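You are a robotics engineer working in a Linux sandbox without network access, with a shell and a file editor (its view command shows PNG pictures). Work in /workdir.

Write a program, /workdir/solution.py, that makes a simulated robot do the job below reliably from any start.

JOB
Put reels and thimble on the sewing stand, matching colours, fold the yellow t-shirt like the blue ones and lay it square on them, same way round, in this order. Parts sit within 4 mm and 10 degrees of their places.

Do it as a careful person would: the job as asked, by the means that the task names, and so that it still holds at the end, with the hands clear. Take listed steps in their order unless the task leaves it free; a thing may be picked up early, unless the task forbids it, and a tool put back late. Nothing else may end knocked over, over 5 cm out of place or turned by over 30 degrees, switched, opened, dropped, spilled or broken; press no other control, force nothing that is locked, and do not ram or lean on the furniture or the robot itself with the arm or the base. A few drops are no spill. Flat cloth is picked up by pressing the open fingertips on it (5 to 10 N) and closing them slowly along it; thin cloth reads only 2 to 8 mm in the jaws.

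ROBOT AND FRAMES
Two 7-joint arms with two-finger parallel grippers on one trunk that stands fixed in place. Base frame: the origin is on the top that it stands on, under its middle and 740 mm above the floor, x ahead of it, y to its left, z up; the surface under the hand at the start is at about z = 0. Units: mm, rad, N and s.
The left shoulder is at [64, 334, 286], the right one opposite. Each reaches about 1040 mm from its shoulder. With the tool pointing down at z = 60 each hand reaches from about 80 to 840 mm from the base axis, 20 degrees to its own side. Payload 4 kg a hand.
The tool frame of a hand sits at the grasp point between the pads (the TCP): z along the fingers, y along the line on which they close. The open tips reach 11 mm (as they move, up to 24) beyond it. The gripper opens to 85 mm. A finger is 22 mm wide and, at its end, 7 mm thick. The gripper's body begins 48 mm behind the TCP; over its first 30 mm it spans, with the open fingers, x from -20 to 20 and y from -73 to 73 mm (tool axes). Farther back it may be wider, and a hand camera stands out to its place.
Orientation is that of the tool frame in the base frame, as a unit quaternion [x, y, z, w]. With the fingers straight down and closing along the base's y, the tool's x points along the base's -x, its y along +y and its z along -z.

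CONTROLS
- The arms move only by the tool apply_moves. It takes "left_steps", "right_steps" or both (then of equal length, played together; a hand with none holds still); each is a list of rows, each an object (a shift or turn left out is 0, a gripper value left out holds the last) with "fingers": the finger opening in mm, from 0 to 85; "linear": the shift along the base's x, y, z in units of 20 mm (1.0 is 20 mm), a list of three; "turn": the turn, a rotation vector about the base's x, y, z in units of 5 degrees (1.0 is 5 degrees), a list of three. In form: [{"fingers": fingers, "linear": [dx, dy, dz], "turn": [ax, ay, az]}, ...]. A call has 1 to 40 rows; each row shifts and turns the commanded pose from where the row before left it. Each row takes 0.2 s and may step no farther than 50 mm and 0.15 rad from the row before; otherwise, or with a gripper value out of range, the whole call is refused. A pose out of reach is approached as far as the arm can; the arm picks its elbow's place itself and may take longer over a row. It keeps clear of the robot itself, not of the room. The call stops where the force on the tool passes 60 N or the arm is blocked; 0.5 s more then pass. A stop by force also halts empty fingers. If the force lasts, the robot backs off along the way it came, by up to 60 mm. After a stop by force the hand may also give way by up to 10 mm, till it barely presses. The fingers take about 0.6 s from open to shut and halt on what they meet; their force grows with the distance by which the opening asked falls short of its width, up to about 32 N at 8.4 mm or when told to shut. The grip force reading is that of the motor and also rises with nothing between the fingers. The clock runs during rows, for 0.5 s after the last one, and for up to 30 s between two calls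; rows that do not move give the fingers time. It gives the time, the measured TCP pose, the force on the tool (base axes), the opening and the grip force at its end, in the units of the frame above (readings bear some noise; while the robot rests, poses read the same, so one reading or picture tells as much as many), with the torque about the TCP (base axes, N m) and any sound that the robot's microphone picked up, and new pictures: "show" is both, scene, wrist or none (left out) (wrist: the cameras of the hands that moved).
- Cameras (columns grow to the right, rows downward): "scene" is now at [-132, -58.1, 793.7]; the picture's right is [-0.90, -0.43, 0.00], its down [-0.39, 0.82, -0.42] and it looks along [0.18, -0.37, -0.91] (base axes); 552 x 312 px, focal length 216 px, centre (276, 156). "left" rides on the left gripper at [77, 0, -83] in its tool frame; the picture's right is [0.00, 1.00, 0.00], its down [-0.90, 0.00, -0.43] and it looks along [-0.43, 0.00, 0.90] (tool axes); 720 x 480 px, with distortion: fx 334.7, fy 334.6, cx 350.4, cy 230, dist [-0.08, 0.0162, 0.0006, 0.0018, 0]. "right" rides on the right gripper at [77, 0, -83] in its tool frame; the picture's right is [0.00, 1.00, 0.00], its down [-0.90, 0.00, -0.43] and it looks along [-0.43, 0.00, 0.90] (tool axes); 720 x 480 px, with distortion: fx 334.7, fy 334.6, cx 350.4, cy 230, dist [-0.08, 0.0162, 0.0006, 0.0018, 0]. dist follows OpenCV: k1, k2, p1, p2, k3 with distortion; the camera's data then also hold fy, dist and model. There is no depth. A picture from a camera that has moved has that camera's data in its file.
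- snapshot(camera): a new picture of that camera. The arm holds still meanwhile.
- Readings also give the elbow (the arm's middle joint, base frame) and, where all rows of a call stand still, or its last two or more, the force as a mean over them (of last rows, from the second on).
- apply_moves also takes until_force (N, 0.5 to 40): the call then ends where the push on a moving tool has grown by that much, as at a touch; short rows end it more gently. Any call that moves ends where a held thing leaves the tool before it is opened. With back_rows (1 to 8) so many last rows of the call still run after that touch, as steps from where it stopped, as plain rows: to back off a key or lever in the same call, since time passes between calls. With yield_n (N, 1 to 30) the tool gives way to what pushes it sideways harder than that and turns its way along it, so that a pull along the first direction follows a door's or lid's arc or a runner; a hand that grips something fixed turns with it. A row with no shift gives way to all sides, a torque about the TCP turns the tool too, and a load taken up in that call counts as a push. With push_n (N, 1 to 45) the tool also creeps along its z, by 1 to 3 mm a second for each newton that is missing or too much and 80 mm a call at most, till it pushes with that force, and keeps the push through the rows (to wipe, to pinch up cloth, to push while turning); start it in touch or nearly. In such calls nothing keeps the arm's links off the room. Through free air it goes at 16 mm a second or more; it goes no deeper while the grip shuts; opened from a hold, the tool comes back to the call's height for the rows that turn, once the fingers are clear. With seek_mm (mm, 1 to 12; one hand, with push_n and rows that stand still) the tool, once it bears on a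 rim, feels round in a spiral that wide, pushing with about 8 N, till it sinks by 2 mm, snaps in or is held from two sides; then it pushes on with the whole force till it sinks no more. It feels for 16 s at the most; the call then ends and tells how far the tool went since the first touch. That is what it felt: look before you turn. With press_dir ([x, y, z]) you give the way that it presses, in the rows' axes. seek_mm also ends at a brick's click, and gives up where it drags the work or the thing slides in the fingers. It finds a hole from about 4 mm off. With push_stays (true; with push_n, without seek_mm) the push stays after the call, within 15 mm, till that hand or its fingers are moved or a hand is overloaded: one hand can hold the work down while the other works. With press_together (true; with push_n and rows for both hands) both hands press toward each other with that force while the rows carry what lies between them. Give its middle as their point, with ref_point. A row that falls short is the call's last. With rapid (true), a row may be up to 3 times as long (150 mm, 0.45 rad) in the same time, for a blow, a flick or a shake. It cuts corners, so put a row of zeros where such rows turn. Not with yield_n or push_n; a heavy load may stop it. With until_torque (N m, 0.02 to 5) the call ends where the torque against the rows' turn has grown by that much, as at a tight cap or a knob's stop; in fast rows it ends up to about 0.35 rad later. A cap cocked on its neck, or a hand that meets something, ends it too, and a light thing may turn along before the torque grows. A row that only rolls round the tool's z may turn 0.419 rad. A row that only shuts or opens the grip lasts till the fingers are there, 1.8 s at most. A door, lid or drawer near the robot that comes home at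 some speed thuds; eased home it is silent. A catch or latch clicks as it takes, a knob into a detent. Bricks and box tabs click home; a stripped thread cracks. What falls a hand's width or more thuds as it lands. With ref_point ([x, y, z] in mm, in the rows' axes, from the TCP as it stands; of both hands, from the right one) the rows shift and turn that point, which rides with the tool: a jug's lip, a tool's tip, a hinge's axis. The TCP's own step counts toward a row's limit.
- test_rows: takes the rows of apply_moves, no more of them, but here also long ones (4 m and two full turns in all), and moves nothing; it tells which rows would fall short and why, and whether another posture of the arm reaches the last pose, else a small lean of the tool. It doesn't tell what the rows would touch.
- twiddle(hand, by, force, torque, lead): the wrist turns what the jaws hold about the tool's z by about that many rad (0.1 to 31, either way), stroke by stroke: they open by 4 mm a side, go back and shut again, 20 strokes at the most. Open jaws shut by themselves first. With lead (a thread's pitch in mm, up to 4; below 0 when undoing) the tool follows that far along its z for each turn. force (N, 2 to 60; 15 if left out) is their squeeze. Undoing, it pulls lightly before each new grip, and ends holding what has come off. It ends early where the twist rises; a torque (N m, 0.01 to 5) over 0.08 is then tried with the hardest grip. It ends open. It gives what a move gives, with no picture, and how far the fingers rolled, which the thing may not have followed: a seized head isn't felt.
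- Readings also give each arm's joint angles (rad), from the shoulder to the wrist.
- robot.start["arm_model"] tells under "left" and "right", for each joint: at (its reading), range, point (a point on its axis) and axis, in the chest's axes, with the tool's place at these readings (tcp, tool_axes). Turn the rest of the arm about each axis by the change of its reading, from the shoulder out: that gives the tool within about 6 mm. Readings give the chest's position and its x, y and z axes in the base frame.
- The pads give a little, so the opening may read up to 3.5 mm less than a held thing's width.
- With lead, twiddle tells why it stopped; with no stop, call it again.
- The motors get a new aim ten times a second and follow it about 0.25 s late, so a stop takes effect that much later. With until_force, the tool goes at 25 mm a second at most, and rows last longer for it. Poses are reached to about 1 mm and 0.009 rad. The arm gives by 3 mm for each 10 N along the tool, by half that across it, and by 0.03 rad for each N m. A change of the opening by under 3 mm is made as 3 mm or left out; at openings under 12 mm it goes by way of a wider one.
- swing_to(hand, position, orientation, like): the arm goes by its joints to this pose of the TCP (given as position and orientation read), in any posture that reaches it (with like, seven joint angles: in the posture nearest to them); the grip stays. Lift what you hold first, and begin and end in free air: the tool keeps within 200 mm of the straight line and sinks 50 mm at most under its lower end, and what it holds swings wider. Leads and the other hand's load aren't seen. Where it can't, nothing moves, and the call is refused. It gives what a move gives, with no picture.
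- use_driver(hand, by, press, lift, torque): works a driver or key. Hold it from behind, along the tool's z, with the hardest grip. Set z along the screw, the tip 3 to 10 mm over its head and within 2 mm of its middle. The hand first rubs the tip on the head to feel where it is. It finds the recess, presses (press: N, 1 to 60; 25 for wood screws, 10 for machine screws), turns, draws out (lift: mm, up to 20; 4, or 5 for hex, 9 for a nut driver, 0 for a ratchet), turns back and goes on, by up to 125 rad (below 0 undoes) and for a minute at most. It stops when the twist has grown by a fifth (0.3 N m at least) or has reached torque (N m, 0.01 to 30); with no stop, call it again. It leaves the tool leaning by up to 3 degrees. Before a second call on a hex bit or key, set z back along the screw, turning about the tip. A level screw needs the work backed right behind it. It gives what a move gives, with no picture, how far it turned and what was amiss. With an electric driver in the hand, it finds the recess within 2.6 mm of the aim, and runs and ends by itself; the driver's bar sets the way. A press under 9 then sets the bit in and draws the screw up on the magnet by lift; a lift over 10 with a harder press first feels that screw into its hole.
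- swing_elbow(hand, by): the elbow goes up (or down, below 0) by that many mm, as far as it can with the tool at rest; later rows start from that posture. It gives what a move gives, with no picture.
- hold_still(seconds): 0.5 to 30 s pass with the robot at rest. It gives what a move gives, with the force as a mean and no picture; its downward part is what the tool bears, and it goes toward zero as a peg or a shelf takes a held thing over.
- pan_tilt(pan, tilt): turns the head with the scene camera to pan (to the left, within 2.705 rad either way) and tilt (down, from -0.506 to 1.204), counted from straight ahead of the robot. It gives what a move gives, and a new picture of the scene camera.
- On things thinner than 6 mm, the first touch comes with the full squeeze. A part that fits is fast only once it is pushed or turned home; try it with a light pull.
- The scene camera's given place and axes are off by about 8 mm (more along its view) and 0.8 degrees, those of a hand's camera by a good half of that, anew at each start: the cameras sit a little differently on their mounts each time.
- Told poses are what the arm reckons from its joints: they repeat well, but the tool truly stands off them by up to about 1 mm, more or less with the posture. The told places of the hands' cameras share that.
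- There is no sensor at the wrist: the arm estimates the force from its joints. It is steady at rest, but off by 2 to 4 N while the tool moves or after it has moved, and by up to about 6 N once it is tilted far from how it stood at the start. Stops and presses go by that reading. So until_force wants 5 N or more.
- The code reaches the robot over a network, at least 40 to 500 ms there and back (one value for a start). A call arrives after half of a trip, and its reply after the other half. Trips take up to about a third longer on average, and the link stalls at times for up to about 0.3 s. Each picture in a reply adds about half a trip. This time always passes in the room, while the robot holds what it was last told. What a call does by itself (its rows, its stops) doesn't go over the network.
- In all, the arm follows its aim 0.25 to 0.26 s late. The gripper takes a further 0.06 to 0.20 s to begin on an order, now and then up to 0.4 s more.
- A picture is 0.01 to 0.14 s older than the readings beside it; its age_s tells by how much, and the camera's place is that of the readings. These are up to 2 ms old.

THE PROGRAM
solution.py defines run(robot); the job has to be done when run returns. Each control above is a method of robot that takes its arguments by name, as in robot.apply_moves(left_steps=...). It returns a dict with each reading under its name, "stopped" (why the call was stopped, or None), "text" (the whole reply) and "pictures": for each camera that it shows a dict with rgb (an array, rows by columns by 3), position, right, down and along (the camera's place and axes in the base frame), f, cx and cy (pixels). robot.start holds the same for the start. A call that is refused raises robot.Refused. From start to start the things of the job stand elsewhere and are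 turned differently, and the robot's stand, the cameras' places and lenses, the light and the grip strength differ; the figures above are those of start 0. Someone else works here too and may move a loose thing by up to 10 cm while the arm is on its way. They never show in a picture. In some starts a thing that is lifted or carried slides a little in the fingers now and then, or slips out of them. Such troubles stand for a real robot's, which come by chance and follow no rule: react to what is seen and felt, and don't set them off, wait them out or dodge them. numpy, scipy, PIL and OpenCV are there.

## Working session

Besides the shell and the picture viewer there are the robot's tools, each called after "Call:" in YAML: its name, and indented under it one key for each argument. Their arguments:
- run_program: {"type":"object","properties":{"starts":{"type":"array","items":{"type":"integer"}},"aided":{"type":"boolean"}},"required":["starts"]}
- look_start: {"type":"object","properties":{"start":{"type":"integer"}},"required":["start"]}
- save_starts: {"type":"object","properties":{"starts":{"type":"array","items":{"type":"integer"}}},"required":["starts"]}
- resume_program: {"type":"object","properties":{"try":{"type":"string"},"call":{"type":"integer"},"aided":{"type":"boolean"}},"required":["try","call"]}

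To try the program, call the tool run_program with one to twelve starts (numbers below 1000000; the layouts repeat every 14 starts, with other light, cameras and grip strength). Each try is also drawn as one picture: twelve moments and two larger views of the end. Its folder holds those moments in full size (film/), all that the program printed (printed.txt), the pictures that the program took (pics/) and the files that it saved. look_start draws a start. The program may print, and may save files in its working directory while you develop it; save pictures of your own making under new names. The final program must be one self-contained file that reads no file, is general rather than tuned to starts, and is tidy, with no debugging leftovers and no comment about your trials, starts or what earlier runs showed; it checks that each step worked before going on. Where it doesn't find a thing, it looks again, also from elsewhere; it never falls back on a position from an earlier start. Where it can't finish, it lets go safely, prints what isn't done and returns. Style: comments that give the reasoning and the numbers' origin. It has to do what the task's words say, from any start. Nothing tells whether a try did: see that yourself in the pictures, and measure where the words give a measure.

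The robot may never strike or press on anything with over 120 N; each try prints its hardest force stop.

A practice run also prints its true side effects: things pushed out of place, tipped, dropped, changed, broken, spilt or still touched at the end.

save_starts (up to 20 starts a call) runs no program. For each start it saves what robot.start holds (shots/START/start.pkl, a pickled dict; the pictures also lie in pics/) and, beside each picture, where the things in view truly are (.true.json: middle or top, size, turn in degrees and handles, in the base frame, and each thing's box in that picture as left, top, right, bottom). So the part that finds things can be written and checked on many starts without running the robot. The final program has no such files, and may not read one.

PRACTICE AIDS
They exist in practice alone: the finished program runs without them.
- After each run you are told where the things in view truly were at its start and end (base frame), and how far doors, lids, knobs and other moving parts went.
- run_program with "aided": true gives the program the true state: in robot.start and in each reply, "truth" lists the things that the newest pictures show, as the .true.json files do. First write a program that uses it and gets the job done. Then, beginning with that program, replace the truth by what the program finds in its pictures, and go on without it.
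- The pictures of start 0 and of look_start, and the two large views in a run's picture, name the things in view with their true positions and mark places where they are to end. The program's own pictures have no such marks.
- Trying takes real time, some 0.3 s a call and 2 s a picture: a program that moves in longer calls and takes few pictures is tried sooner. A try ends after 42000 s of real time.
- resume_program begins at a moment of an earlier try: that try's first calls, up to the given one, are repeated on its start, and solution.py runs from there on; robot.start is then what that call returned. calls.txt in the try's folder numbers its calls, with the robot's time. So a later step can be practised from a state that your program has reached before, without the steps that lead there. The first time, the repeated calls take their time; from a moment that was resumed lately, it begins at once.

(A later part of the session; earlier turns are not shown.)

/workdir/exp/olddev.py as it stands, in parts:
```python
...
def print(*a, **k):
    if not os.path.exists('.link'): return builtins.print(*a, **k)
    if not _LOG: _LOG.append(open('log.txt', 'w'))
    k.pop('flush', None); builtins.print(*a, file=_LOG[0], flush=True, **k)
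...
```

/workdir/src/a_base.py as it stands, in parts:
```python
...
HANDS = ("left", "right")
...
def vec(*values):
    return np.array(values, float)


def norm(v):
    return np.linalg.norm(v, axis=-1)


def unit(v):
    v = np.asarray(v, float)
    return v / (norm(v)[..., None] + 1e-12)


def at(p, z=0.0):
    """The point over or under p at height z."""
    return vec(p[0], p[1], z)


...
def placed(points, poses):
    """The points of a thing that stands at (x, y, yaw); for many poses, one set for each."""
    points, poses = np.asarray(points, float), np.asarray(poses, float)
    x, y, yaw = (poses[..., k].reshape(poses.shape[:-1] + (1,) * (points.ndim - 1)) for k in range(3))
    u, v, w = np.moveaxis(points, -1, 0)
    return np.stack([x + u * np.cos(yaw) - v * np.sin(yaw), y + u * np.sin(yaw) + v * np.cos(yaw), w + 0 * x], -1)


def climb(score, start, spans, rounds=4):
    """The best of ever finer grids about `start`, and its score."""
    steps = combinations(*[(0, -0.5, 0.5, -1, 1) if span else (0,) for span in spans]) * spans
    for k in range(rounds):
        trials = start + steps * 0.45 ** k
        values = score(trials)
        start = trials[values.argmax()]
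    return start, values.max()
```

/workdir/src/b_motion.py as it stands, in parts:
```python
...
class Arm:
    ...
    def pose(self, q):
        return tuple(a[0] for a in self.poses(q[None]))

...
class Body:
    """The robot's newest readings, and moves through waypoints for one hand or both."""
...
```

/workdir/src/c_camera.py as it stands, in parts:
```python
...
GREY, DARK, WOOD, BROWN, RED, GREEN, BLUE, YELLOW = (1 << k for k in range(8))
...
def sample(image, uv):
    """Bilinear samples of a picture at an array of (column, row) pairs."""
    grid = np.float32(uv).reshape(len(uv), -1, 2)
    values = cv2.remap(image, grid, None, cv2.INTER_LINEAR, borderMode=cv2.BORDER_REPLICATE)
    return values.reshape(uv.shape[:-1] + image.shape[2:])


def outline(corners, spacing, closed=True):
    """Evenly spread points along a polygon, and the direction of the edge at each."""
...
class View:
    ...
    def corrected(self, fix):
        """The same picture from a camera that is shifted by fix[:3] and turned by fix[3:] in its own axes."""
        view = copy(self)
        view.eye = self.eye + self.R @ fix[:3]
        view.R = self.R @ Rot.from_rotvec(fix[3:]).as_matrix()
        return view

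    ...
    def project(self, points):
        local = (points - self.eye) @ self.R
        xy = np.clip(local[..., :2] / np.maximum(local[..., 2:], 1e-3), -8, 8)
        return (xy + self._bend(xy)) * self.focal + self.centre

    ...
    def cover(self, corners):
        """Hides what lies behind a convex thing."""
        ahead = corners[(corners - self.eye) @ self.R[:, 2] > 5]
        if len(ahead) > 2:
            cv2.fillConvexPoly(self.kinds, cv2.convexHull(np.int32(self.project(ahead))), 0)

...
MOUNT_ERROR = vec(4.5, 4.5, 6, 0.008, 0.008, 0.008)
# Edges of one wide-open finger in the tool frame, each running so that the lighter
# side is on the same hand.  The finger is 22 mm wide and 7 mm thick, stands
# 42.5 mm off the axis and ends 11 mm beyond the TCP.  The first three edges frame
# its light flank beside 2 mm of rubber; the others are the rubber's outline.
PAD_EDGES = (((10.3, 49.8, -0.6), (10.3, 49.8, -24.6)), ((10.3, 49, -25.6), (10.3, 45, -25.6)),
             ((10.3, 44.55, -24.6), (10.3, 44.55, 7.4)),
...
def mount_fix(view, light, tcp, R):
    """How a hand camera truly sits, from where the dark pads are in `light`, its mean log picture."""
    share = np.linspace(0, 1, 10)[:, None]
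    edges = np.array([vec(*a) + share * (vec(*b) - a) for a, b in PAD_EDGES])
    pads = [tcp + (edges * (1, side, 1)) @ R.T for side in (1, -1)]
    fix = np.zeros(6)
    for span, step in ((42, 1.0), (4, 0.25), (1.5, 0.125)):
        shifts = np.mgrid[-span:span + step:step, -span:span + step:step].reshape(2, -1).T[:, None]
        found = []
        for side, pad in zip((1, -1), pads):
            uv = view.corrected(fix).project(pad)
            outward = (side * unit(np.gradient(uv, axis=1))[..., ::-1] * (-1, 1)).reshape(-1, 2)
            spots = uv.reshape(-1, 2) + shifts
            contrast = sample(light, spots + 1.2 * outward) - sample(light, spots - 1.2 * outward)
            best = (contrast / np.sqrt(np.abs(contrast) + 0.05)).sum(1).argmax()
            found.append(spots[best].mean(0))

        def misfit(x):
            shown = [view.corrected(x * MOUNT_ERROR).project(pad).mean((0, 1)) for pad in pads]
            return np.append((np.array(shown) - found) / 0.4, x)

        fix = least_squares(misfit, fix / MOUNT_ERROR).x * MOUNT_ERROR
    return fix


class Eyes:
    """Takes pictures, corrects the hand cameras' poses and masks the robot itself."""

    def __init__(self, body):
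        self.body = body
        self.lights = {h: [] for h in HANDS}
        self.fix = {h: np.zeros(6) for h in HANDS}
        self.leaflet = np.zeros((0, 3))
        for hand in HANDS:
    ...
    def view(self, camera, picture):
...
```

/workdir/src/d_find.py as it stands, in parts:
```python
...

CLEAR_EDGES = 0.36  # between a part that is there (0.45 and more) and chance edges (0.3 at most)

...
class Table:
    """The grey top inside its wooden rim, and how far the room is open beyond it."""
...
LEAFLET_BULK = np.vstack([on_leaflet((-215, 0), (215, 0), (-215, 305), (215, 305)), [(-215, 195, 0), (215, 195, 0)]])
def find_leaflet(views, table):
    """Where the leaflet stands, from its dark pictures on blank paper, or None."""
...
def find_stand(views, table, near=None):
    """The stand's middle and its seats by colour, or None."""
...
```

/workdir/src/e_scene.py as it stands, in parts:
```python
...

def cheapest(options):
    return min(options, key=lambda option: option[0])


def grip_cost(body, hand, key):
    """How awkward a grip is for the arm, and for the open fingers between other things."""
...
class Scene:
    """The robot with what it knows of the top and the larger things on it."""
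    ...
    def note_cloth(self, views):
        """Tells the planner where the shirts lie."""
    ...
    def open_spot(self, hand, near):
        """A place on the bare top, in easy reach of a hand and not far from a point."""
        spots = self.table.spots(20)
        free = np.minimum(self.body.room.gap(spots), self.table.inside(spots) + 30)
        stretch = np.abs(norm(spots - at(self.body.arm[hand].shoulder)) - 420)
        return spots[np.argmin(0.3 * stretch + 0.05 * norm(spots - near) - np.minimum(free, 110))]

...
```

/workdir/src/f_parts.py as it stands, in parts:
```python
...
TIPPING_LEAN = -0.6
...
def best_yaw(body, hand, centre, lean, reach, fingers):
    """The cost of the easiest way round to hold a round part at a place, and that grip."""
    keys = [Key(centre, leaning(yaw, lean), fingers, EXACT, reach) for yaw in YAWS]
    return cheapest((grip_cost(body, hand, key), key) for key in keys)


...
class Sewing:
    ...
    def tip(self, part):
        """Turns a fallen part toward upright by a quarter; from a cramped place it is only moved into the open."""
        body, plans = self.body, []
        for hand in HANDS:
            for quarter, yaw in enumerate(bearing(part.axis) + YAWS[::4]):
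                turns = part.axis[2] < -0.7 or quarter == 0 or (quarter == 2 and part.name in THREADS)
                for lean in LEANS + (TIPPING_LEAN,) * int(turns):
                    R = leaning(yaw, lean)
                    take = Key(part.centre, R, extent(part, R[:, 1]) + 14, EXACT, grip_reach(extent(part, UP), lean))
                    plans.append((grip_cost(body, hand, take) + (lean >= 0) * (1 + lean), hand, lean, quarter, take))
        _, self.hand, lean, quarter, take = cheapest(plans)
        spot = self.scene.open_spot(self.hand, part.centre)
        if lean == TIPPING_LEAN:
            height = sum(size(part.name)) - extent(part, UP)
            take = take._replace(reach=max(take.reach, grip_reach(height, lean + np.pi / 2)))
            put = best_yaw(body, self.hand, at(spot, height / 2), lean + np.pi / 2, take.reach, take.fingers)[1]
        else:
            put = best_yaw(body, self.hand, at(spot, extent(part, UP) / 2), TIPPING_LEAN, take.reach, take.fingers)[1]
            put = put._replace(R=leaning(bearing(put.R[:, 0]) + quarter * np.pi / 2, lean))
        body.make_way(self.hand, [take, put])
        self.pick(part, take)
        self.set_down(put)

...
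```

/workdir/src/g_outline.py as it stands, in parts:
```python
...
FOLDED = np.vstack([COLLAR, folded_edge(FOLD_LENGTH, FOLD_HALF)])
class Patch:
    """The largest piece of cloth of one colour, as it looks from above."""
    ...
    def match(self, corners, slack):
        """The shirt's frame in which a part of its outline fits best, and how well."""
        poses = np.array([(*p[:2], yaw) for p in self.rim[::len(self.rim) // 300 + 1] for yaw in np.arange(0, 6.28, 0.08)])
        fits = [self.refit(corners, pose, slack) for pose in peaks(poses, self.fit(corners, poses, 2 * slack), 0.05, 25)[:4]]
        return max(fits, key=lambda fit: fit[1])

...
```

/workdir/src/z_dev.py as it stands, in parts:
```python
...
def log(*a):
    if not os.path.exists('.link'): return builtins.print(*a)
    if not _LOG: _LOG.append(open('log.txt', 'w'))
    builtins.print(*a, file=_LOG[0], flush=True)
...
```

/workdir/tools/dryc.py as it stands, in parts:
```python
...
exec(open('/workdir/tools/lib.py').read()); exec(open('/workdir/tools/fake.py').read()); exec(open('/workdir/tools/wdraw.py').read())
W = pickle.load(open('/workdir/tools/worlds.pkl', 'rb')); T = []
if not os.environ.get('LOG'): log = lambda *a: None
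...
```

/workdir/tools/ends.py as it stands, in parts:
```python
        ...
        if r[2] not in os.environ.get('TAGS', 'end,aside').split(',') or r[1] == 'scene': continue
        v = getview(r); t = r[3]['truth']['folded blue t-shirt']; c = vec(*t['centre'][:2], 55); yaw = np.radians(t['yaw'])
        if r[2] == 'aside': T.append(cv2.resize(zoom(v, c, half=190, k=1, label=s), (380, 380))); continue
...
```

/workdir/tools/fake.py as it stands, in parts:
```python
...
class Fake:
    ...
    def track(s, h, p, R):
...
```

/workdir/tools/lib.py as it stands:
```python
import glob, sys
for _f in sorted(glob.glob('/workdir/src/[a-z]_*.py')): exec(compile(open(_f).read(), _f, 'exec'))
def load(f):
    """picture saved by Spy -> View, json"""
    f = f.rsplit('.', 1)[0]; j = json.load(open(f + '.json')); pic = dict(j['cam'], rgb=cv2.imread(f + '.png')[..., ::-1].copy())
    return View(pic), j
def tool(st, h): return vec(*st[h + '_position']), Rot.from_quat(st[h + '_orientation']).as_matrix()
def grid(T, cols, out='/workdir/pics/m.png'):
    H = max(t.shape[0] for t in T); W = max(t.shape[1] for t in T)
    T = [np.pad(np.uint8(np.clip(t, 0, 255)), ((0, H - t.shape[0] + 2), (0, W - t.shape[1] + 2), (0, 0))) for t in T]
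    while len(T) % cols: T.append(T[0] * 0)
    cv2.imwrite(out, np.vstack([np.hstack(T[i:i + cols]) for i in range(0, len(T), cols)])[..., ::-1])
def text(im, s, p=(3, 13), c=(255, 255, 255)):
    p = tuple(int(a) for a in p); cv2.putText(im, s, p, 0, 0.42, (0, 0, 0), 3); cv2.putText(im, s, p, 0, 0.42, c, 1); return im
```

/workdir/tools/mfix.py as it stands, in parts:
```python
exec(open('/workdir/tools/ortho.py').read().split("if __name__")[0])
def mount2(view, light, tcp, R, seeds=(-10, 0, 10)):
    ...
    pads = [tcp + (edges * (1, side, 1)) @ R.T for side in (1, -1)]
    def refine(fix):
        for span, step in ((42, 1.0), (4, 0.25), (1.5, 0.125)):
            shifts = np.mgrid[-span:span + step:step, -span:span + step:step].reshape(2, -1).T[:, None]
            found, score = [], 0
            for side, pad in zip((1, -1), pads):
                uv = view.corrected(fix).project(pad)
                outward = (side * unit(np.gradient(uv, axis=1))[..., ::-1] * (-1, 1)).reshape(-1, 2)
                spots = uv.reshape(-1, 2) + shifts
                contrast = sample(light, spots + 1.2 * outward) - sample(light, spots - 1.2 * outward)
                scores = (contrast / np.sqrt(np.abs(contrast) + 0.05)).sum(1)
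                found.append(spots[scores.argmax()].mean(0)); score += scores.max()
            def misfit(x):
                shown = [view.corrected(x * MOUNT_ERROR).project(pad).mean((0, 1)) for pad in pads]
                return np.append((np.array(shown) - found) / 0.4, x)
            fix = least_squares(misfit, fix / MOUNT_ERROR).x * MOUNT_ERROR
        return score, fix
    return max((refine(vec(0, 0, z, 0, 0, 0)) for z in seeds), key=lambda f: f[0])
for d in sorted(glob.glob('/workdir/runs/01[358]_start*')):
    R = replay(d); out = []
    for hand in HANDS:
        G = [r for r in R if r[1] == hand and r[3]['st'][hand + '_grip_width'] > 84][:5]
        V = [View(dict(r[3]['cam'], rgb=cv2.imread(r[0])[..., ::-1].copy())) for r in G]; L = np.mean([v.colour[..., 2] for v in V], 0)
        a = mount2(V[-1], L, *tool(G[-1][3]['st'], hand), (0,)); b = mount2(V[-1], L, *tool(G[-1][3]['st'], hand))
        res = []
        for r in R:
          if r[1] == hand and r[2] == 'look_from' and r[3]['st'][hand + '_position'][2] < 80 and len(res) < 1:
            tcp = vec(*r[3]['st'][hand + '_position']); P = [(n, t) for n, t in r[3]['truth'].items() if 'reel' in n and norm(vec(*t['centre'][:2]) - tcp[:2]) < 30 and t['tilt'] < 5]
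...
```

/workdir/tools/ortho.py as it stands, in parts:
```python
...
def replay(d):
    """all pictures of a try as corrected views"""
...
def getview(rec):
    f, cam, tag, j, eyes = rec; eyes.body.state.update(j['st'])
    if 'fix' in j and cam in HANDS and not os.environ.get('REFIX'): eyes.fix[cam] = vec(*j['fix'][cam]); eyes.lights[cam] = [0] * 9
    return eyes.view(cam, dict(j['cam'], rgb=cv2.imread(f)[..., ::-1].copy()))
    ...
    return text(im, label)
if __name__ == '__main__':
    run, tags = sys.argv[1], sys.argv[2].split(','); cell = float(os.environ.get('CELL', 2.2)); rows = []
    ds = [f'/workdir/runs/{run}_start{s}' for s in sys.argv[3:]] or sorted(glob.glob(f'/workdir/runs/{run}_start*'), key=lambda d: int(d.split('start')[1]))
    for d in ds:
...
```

```bash
cd /workdir && python3 - <<'E'
import re
s = open('src/c_camera.py').read()
a = s.index("    fix = np.zeros(6)\n    for span, step"); b = s.index("class Eyes")
s = s[:a] + '''
    def refine(fix):
        for span, step in ((42, 1.0), (4, 0.25), (1.5, 0.125)):
            shifts = np.mgrid[-span:span + step:step, -span:span + step:step].reshape(2, -1).T[:, None]
            found, total = [], 0
            for side, pad in zip((1, -1), pads):
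                uv = view.corrected(fix).project(pad)
                outward = (side * unit(np.gradient(uv, axis=1))[..., ::-1] * (-1, 1)).reshape(-1, 2)
                spots = uv.reshape(-1, 2) + shifts
                contrast = sample(light, spots + 1.2 * outward) - sample(light, spots - 1.2 * outward)
                scores = (contrast / np.sqrt(np.abs(contrast) + 0.05)).sum(1)
                found.append(spots[scores.argmax()].mean(0))
                total += scores.max()

            def misfit(x):
                shown = [view.corrected(x * MOUNT_ERROR).project(pad).mean((0, 1)) for pad in pads]
                return np.append((np.array(shown) - found) / 0.4, x)

            fix = least_squares(misfit, fix / MOUNT_ERROR).x * MOUNT_ERROR
        return -total, fix

    # A shift along the view changes the pads' size, which sliding the edges about cannot undo.
    return cheapest(refine(vec(0, 0, along, 0, 0, 0)) for along in (-10, 0, 10))[1]


''' + s[b:]
s = s.replace('''# side is on the same hand.  The finger is 22 mm wide and 7 mm thick, stands
# 42.5 mm off the axis and ends 11 mm beyond the TCP.  The first three edges frame
# its light flank beside 2 mm of rubber; the others are the rubber's outline.''', '''# side is on the same hand.  The finger is 22 mm wide and 7 mm thick, stands
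# 42.5 mm off the axis and ends 11 mm beyond the TCP; its corners are rounded by
# about 0.7 mm.  The first three edges frame its light flank beside 2 mm of rubber;
# the others are the rubber's outline.''')
open('src/c_camera.py', 'w').write(s)
s = open('src/e_scene.py').read()
s = s.replace('''def cheapest(options):
    return min(options, key=lambda option: option[0])


''', '')
open('src/e_scene.py', 'w').write(s)
s = open('src/a_base.py').read()
s = s.replace('''def climb(score''', '''def cheapest(options):
    return min(options, key=lambda option: option[0])


def climb(score''')
open('src/a_base.py', 'w').write(s)
s = open('src/d_find.py').read()
s = s.replace("CLEAR_EDGES = 0.36  # between a part that is there (0.45 and more) and chance edges (0.3 at most)", "CLEAR_EDGES = 0.34  # between a part that is there (0.38 and more) and chance edges (0.3 at most)")
open('src/d_find.py', 'w').write(s)
E
cat > tools/world.py <<'E'
"""adds layouts to worlds.pkl from a try's survey pictures"""
import sys; A = sys.argv[1:]
exec(open('/workdir/tools/ortho.py').read().split("if __name__")[0]); W = pickle.load(open('/workdir/tools/worlds.pkl', 'rb'))
for d in A:
    R = replay('/workdir/runs/' + d); V = [getview(r) for r in R[:7]]; tb = Table(V); sc = Scene.__new__(Scene); sc.table = tb; sc.body = R[0][4].body; room = sc.body.room
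    lf = find_leaflet(V, tb); rows = ((25, 30, 75), (75, 35, 170), (150, 50, 270))
    room.things['leaflet'] = [(*placed((along, back, 0), lf)[:2], radius, height) for back, radius, height in rows for along in range(-180, 181, 45)]
    for v in V: v.cover(placed(LEAFLET_BULK, lf))
    sc.note_cloth(V[3:]); st = find_stand(V[3:], tb); room.things['stand'] = [(*st.middle[:2], 64, 60)]
    t = R[6][3]['truth']['folded blue t-shirt']; g = [r for r in R if r[2] == 'pile'][0]
    pile = Patch([getview(g)], vec(*t['centre']), BLUE, 38, 260).match(FOLDED, 4)[0]
    W[int(d.split('start')[1]) % 14] = dict(edges=tb.edges, walls=tb.walls, things=dict(room.things), pile=pile); print(d, pile, t, st.middle)
pickle.dump(W, open('/workdir/tools/worlds.pkl', 'wb'))
E
python3 tools/world.py 018_start6 018_start9 018_start13
cat > /tmp/b3.py <<'E'
exec(open('/workdir/tools/lib.py').read()); exec(open('/workdir/tools/fake.py').read())
W = pickle.load(open('/workdir/tools/worlds.pkl', 'rb'))
for s in range(14):
    w = W[s]; f = Fake(s); sc = Scene.__new__(Scene); b = sc.body = Body(f)
    sc.table = tb = Table.__new__(Table); tb.edges, tb.walls, tb.middle = w['edges'], w['walls'], at(w['edges'].mean(0))
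    b.room.low, b.room.high = tb.walls; b.room.things = dict(w['things']); st = at(w['things']['stand'][0]); out = []
    for h in HANDS:
        if norm(st - at(b.arm[h].shoulder)) > 650: continue
        spot = sc.open_spot(h, st); c = [best_yaw(b, h, at(spot, 15), l, 10, 52)[0] for l in (TIPPING_LEAN, TIPPING_LEAN + np.pi / 2)]
        out.append(f'{h} {spot[:2]} {c[0]:.2f} {c[1]:.2f}')
    print(s, *out)
E
python3 /tmp/b3.py
```

```text
018_start6 [167.2 154.    1. ] {'name': 'folded blue t-shirt', 'centre': [247.0, 104.0, 31.0], 'size': [189.0, 229.0, 21.0], 'yaw': 57.0, 'tilt': 0, 'foot_top_z': [21.0, 42.0]} [ 288.1 -639.1   16. ]
018_start9 [244.2  34.6   1.2] {'name': 'folded blue t-shirt', 'centre': [330.0, -2.0, 31.0], 'size': [189.0, 229.0, 21.0], 'yaw': 69.0, 'tilt': 0, 'foot_top_z': [21.0, 42.0]} [ 123.4 -557.8   16. ]
018_start13 [225.3  21.5   1.3] {'name': 'folded blue t-shirt', 'centre': [316.0, -3.0, 31.0], 'size': [189.0, 229.0, 21.0], 'yaw': 76.0, 'tilt': 0, 'foot_top_z': [21.0, 42.0]} [ 123.9 -627.1   16. ]
0 right [ 250.5 -707.5] 0.00 0.07
1 right [ 166.5 -736.5] 0.00 0.07
2 right [ 333.5 -656.5] 0.00 0.07
3 right [ 353.5 -636.5] 0.00 0.07
4 right [ 426.5 -529.5] 0.00 0.07
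5 left [212.5 -68.5] 0.00 0.07 right [-67.5 131.5] 0.00 0.07
6 right [ 419.5 -516.5] 0.00 0.08
7 left [ 25.5 731.5] 0.00 0.08
8 right [ 228.5 -716.5] 0.00 0.07
9 right [ 186.5 -729.5] 0.00 0.07
10 left [185.5 -68.5] 0.00 0.07 right [-54.5 131.5] 0.00 0.07
11 right [ 192.5 -727.5] 0.00 0.07
12 right [ 339.5 -636.5] 0.00 0.07
13 right [ 299.5 -676.5] 0.00 0.07
```

```bash
cd /workdir && sed -i 's/(lean >= 0) \* (1 + lean)/(lean != TIPPING_LEAN) * (1 + abs(lean))/' src/f_parts.py && grep -v " pic " runs/018_start27/log.txt | sed 's/ F\[[^]]*\]//g' | grep -B7 -A14 PILE | cut -c1-260; grep -h "swing_elbow" runs/018_start*/log.txt | wc -l; grep -h "out of reach\|blocked\|REFUSED" runs/018_start*/log.txt | grep -v swing_elbow | sed 's/ F\[[^]]*\]//g' | cut -c1-260 | head -30
```

```text
   DOWN [0.5 0.9 0.3]
#72 let_go 2 t153 +1.5 r1 r:[125,-626,71] w31.6 q[-1.2,0.4,0.3,2.3,-0.3,0.4,0.5]  
#73 let_go 3 t154 +1.4 r1 r:[124,-626,140] w31.6 q[-1.0,0.2,0.4,2.2,-0.1,0.7,0.3]  
#74 look_from 10 t157 +2.9 r2 r:[126,-625,171] w85.2 q[-1.5,0.2,0.1,2.1,-0.3,0.9,1.8]  
#75 make_way 3 t159 +2.3 r2 l:[489,198,382] w85.2 q[0.6,0.3,0.4,1.2,-0.1,1.6,0.1]  
#76 look_from 10 t163 +3.2 r2 r:[195,-319,255] w85.2 q[-1.0,-0.2,-0.8,2.2,-0.1,1.4,0.3]  
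#77 look_from 10 t165 +2.8 r3 r:[267,0,345] w85.2 q[-1.1,-0.7,-1.5,1.5,-0.5,1.6,-0.4]  
   PILE [223.8  21.8  76.1] 0.57
#78 raise_elbow:swing_elbow 0 t169 +3.9 r2 r:[267,-1,345] w85.2 q[-1.8,-0.2,-2.8,1.5,0.1,1.5,-1.1]  ['right hand out of reach, approached as far as the arm can: row 1']
#79 overlook 15 t174 +4.5 r4 l:[255,-98,378] w85.2 q[1.3,0.4,0.3,1.2,-0.1,1.6,-1.1] r:[254,-380,377] w85.2 q[-2.9,-0.3,-2.2,1.6,-0.2,2.0,0.8]  
   SHIRT [[204, -304, 2], [231, -284, 1], [237, -169, 1], [228, -326, 1]] [182, -273, 31] 0.21 107.0
#80 raise_elbow:swing_elbow 0 t176 +2.0 r1 r:[254,-380,377] w85.2 q[-3.0,-0.2,-2.3,1.6,-0.2,2.0,0.7]  ['right hand out of reach, approached as far as the arm can: row 1']
#81 make_way 13 t179 +2.9 r2 r:[296,-523,379] w85.2 q[-3.1,-0.7,-1.5,1.4,-0.5,2.1,1.1]  ['right hand out of reach, approached as far as the arm can: row 9 (row 9: joint 1, 6 at its end (1 is at the shoulder); short by 25.0 mm and 0.087 rad)']
   TROUBLE the right hand did not get where it should
#82 let_go 1 t181 +2.2 r1 l:[254,-98,377] w30.0 q[1.3,0.4,0.3,1.2,-0.1,1.6,-1.1] r:[296,-523,379] w29.6 q[-3.1,-0.7,-1.5,1.4,-0.5,2.0,1.1]  
#83 raise_elbow:swing_elbow 0 t182 +1.3 r1 r:[296,-523,379] w30.0 q[-3.1,-0.6,-1.6,1.4,-0.4,2.0,1.0]  ['right hand out of reach, approached as far as the arm can: row 1']
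#84 let_go 7 t184 +1.8 r1 l:[254,-99,429] w30.0 q[1.3,0.4,0.3,1.0,-0.1,1.8,-1.1] r:[302,-530,426] w29.6 q[-3.1,-0.5,-1.5,1.3,-0.5,2.0,0.9]  ['right hand out of reach, approached as far as the arm can: row 6 (row 6: joint 1, 6 at its end (1 is at the shoulder);
111
#81 make_way 13 t179 +2.9 r2 r:[296,-523,379] w85.2 q[-3.1,-0.7,-1.5,1.4,-0.5,2.1,1.1]  ['right hand out of reach, approached as far as the arm can: row 9 (row 9: joint 1, 6 at its end (1 is at the shoulder); short by 25.0 mm and 0.087 rad)']
#84 let_go 7 t184 +1.8 r1 l:[254,-99,429] w30.0 q[1.3,0.4,0.3,1.0,-0.1,1.8,-1.1] r:[302,-530,426] w29.6 q[-3.1,-0.5,-1.5,1.3,-0.5,2.0,0.9]  ['right hand out of reach, approached as far as the arm can: row 6 (row 6: joint 1, 6 at its end (1 is at the shoulder);
#151 lay 27 t380 +6.5 r86 l:[188,-386,416] w2.9 q[1.2,0.8,-0.2,0.4,-0.3,1.5,0.6] r:[198,-694,387] w4.0 q[-0.6,0.3,0.9,1.4,-0.3,1.7,0.0]  ['left hand out of reach, approached as far as the arm can: row 27 (row 27: the arm would meet the other arm; short by 3.0 
#179 pinch 6 t462 +3.6 r3 l:[271,-388,69] w30.1 q[1.4,1.3,0.2,0.4,-0.1,1.4,-1.0] r:[470,-411,57] w30.1 q[-0.3,0.6,-0.1,2.1,0.2,0.3,-0.0]  ['left hand out of reach, approached as far as the arm can: row 6 (row 6: the arm would meet the other arm; short by 13.0 
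#203 pinch 8 t540 +3.4 r3 l:[269,-394,84] w30.1 q[1.3,1.3,-0.2,0.4,0.2,1.4,-1.0] r:[467,-401,74] w30.1 q[-0.4,0.5,-0.2,2.1,0.3,0.4,-0.2]  ['left hand out of reach, approached as far as the arm can: row 7 (row 7: the arm would meet the other arm; short by 10.0 
#206 unjam 2 t545 +1.3 r1 l:[266,-399,181] w30.1 q[1.3,1.3,-0.2,0.0,0.2,1.7,-0.7]  ['left hand out of reach, approached as far as the arm can: row 1 (row 1: joint 4 at its end (1 is at the shoulder); short by 23.0 mm and 0.0 rad)']
```

```bash
cd /workdir && grep -h "would meet" runs/01[3-8]_start*/log.txt | sed 's/ F\[[^]]*\]//g' | cut -c1-400 | head; cat > /tmp/g.py <<'E'
exec(open('/workdir/tools/lib.py').read()); exec(open('/workdir/tools/fake.py').read()); import re
f = Fake(0); rad = f.arm['left'].radius
for fn in sorted(glob.glob('/workdir/runs/018_start*/log.txt')):
  for l in open(fn):
    m = re.findall(r'([lr]):(\[[^]]*\]) w\S+ F\S+ q(\[[^]]*\])', l)
    if len(m) < 2: continue
    for h, (_, p, q) in zip(HANDS, m):
        f.q[h] = vec(*eval(q)); f.track(h, vec(*eval(p)), f.arm[h].pose(f.q[h])[1])
    B = [f.arm[h].pose(f.q[h])[2] for h in HANDS]; G = norm(B[0][:, None] - B[1]) - rad[:, None] - rad
    if G.min() < 30 or 'would meet' in l: print(fn[14:-8], l[:12], round(G.min()), *np.unravel_index(G.argmin(), G.shape), 'MEET' if 'would meet' in l else '', m[0][1], m[1][1])
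E
python3 /tmp/g.py
```

```text
#108 look_from 40 t406 +2.6 r3 r:[-82,-384,226] w85.3 q[-1.8,0.7,-0.7,2.4,0.6,1.6,-2.6]  ["right hand out of reach, approached as far as the arm can: row 7 (row 7: the arm would meet the robot's body; short by 6.0 mm and 0.087 rad)"]
#184 set_down 40 t556 +4.6 r6 l:[142,-310,114] w19.2 q[1.0,0.9,-0.4,1.3,-0.3,0.8,-0.6]  ["left hand out of reach, approached as far as the arm can: row 19 (row 19: the arm would meet the robot's body; short by 6.0 mm and 0.07 rad)"]
#206 set_down 40 t620 +4.8 r7 l:[141,-311,114] w18.9 q[1.1,0.9,-0.2,1.4,-0.5,0.8,-0.4]  ["left hand out of reach, approached as far as the arm can: row 19 (row 19: the arm would meet the robot's body; short by 6.0 mm and 0.07 rad)"]
#27 look_from 18 t108 +9.3 r7 l:[-13,-70,79] w50.0 q[1.8,1.0,-0.1,1.2,0.1,1.6,-3.1]  ["left hand out of reach, approached as far as the arm can: row 18 (row 18: the arm would meet the robot's body; short by 5.0 mm and 0.035 rad)"]
#29 pick 10 t111 +2.0 r1 l:[-13,-69,61] w50.0 q[1.8,1.0,-0.1,1.2,0.1,1.6,-3.1]  ["left hand out of reach, approached as far as the arm can: row 5 (row 5: the arm would meet the robot's body; short by 5.0 mm and 0.0 rad)"]
#34 look_from 23 t126 +4.1 r3 r:[97,-257,231] w85.2 q[1.1,0.0,-0.4,2.3,0.1,1.4,-1.2]  ["right hand out of reach, approached as far as the arm can: row 14 (row 14: the arm would meet the robot's body; short by 36.0 mm and 0.052 rad)"]
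#35 look_from 16 t128 +1.8 r2 r:[96,-256,231] w85.2 q[1.1,0.0,-0.4,2.3,0.1,1.4,-1.2]  ["right hand out of reach, approached as far as the arm can: row 1 (row 1: the arm would meet the robot's body; short by 18.0 mm and 0.07 rad)"]
#44 look_from 27 t196 +8.2 r6 l:[69,-36,146] w50.8 q[1.6,0.7,-0.2,1.5,0.4,1.5,-2.7]  ["left hand out of reach, approached as far as the arm can: row 23 (row 23: the arm would meet the robot's body; short by 14.0 mm and 0.017 rad)"]
#69 survey 40 t345 +9.4 r7 l:[-57,167,286] w84.8 q[2.0,0.3,-0.8,1.9,0.4,1.7,-2.9] r:[48,-208,260] w85.2 q[1.9,0.2,-0.1,2.1,0.2,1.6,-1.5]  ["right hand out of reach, approached as far as the arm can: row 24 (row 24: the arm would meet the robot's body; short by 12.0 mm and 0.07 rad)", 'stops so far: 1']
#70 survey 12 t349 +4.6 r4 l:[62,231,333] w84.8 q[2.1,-0.6,-0.4,2.2,0.3,1.5,-3.0] r:[131,-215,318] w85.2 q[1.8,-0.5,-0.0,2.2,0.3,1.5,-1.4]  ["left hand out of reach, approached as far as the arm can: row 10 (row 10: the arm would meet the robot's body; short by 8.0 mm and 0.035 rad)", 'stops so far: 1']
018_start12 #105 pinch 1 30 6 0  [120,-162,35] [351,-168,34]
018_start12 #145 let_go  21 6 1  [109,-148,115] [371,-147,114]
018_start12 #146 let_go  22 6 1  [109,-147,115] [371,-147,114]
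018_start12 #170 let_go  12 6 1  [103,-144,113] [364,-123,114]
018_start12 #171 let_go  12 6 1  [103,-144,113] [364,-123,114]
018_start13 #118 lay 28  22 15 15  [389,-241,37] [432,-475,37]
018_start13 #121 let_go  24 15 15  [388,-238,118] [431,-475,118]
018_start16 #147 lay 16  18 9 2  [182,-292,418] [226,-525,420]
018_start16 #175 pinch 1 17 8 14  [425,-428,51] [271,-473,57]
018_start16 #176 pinch 1 30 12 14  [425,-429,33] [271,-472,34]
018_start16 #178 lay 12  26 13 15  [424,-386,188] [267,-432,191]
018_start16 #184 lay 20  21 11 15  [403,7,79] [236,-40,79]
018_start16 #186 let_go  21 11 15  [403,6,79] [236,-40,79]
018_start16 #188 let_go  25 11 15  [417,-10,155] [242,-59,155]
018_start2 #150 lay 22  4 13 1  [160,-339,425] [188,-542,423]
018_start20 #141 pinch 5 25 15 11  [346,-209,57] [454,-378,57]
018_start20 #142 pinch 1 24 15 11  [346,-210,34] [454,-378,34]
018_start20 #145 lay 26  21 15 11  [349,-189,38] [448,-359,36]
018_start20 #147 let_go  22 15 11  [349,-189,38] [449,-359,37]
018_start20 #160 lay 14  25 11 11  [234,180,397] [344,93,403]
018_start20 #162 lay 14  17 15 12  [206,138,339] [320,46,344]
018_start20 #163 lay 14  23 11 11  [191,113,328] [309,40,328]
018_start20 #164 lay 14  19 11 11  [172,84,291] [286,16,292]
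018_start20 #166 lay 13  15 11 11  [246,200,81] [361,132,80]
018_start20 #168 let_go  5 11 11  [250,197,82] [355,134,80]
018_start23 #187 pinch 1 23 15 11  [366,-284,35] [400,-481,34]
018_start26 #210 pinch 5 19 15 11  [126,-163,57] [304,-185,57]
018_start26 #211 pinch 1 22 15 11  [126,-163,35] [304,-186,34]
018_start26 #219 let_go  26 15 11  [203,-307,118] [258,-485,116]
018_start3 #142 lay 26  28 15 15  [385,-205,37] [467,-430,38]
018_start3 #144 let_go  27 15 15  [385,-206,36] [467,-430,37]
018_start3 #145 let_go  27 15 15  [384,-202,116] [467,-430,117]
018_start3 #163 pinch 5 27 15 11  [336,-274,56] [485,-408,57]
018_start3 #168 lay 9 t 30 15 11  [399,-210,426] [496,-377,426]
018_start3 #170 lay 24  25 15 11  [358,-234,37] [456,-405,37]
018_start3 #172 let_go  20 15 11  [358,-234,36] [456,-405,37]
018_start3 #173 let_go  27 15 11  [357,-234,117] [456,-406,117]
018_start8 #151 lay 27  -13 15 2 MEET [188,-386,416] [198,-694,387]
018_start8 #154 lay 26  13 6 0  [171,-396,36] [221,-691,38]
018_start8 #156 let_go  13 6 0  [171,-396,37] [221,-691,37]
018_start8 #157 let_go  4 6 1  [176,-392,116] [220,-691,118]
018_start8 #168 lay 14  9 14 1  [199,-404,438] [228,-660,387]
018_start8 #178 take 21 12 6 2  [228,-379,217] [522,-417,217]
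018_start8 #179 pinch 6 17 6 1 MEET [271,-388,69] [470,-411,57]
018_start8 #180 pinch 1 21 6 0  [271,-388,34] [470,-411,36]
018_start8 #181 let_go  21 6 0  [271,-388,35] [470,-411,36]
018_start8 #182 let_go  9 15 11  [265,-383,115] [462,-411,114]
018_start8 #183 let_go  9 15 11  [265,-383,114] [462,-411,114]
018_start8 #184 let_go  18 15 11  [264,-378,194] [456,-410,194]
018_start8 #190 take 21 10 6 2  [225,-384,216] [520,-410,217]
018_start8 #191 pinch 6 22 15 11  [268,-390,56] [467,-406,56]
018_start8 #192 pinch 1 17 6 0  [268,-390,36] [467,-407,36]
018_start8 #193 let_go  17 6 0  [268,-390,36] [467,-407,36]
018_start8 #194 let_go  18 15 11  [261,-387,114] [460,-406,116]
018_start8 #195 let_go  17 15 11  [261,-387,114] [460,-406,115]
018_start8 #196 let_go  28 6 1  [261,-381,192] [454,-405,196]
018_start8 #203 pinch 8 19 15 11 MEET [269,-394,84] [467,-401,74]
018_start8 #204 let_go  19 15 11  [269,-394,85] [467,-401,75]
018_start8 #205 let_go  29 15 11  [263,-389,163] [459,-400,154]
018_start9 #123 lay 17  11 9 2  [197,-283,414] [242,-538,412]
018_start9 #136 pinch 9 21 6 1  [245,-473,162] [457,-436,162]
018_start9 #137 pinch 8 21 6 0  [270,-468,56] [432,-441,56]
018_start9 #138 pinch 1 24 6 0  [270,-469,36] [433,-441,36]
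018_start9 #139 lay 14  23 15 11  [264,-430,134] [426,-401,134]
018_start9 #140 lay 13  20 15 14  [273,-407,451] [435,-388,454]
018_start9 #142 lay 13  26 15 16  [270,-284,442] [426,-299,446]
018_start9 #144 lay 13  15 15 11  [236,-39,428] [393,-101,429]
018_start9 #146 lay 20  27 15 11  [228,-59,80] [386,-126,80]
018_start9 #148 let_go  27 15 11  [228,-59,80] [386,-126,80]
```

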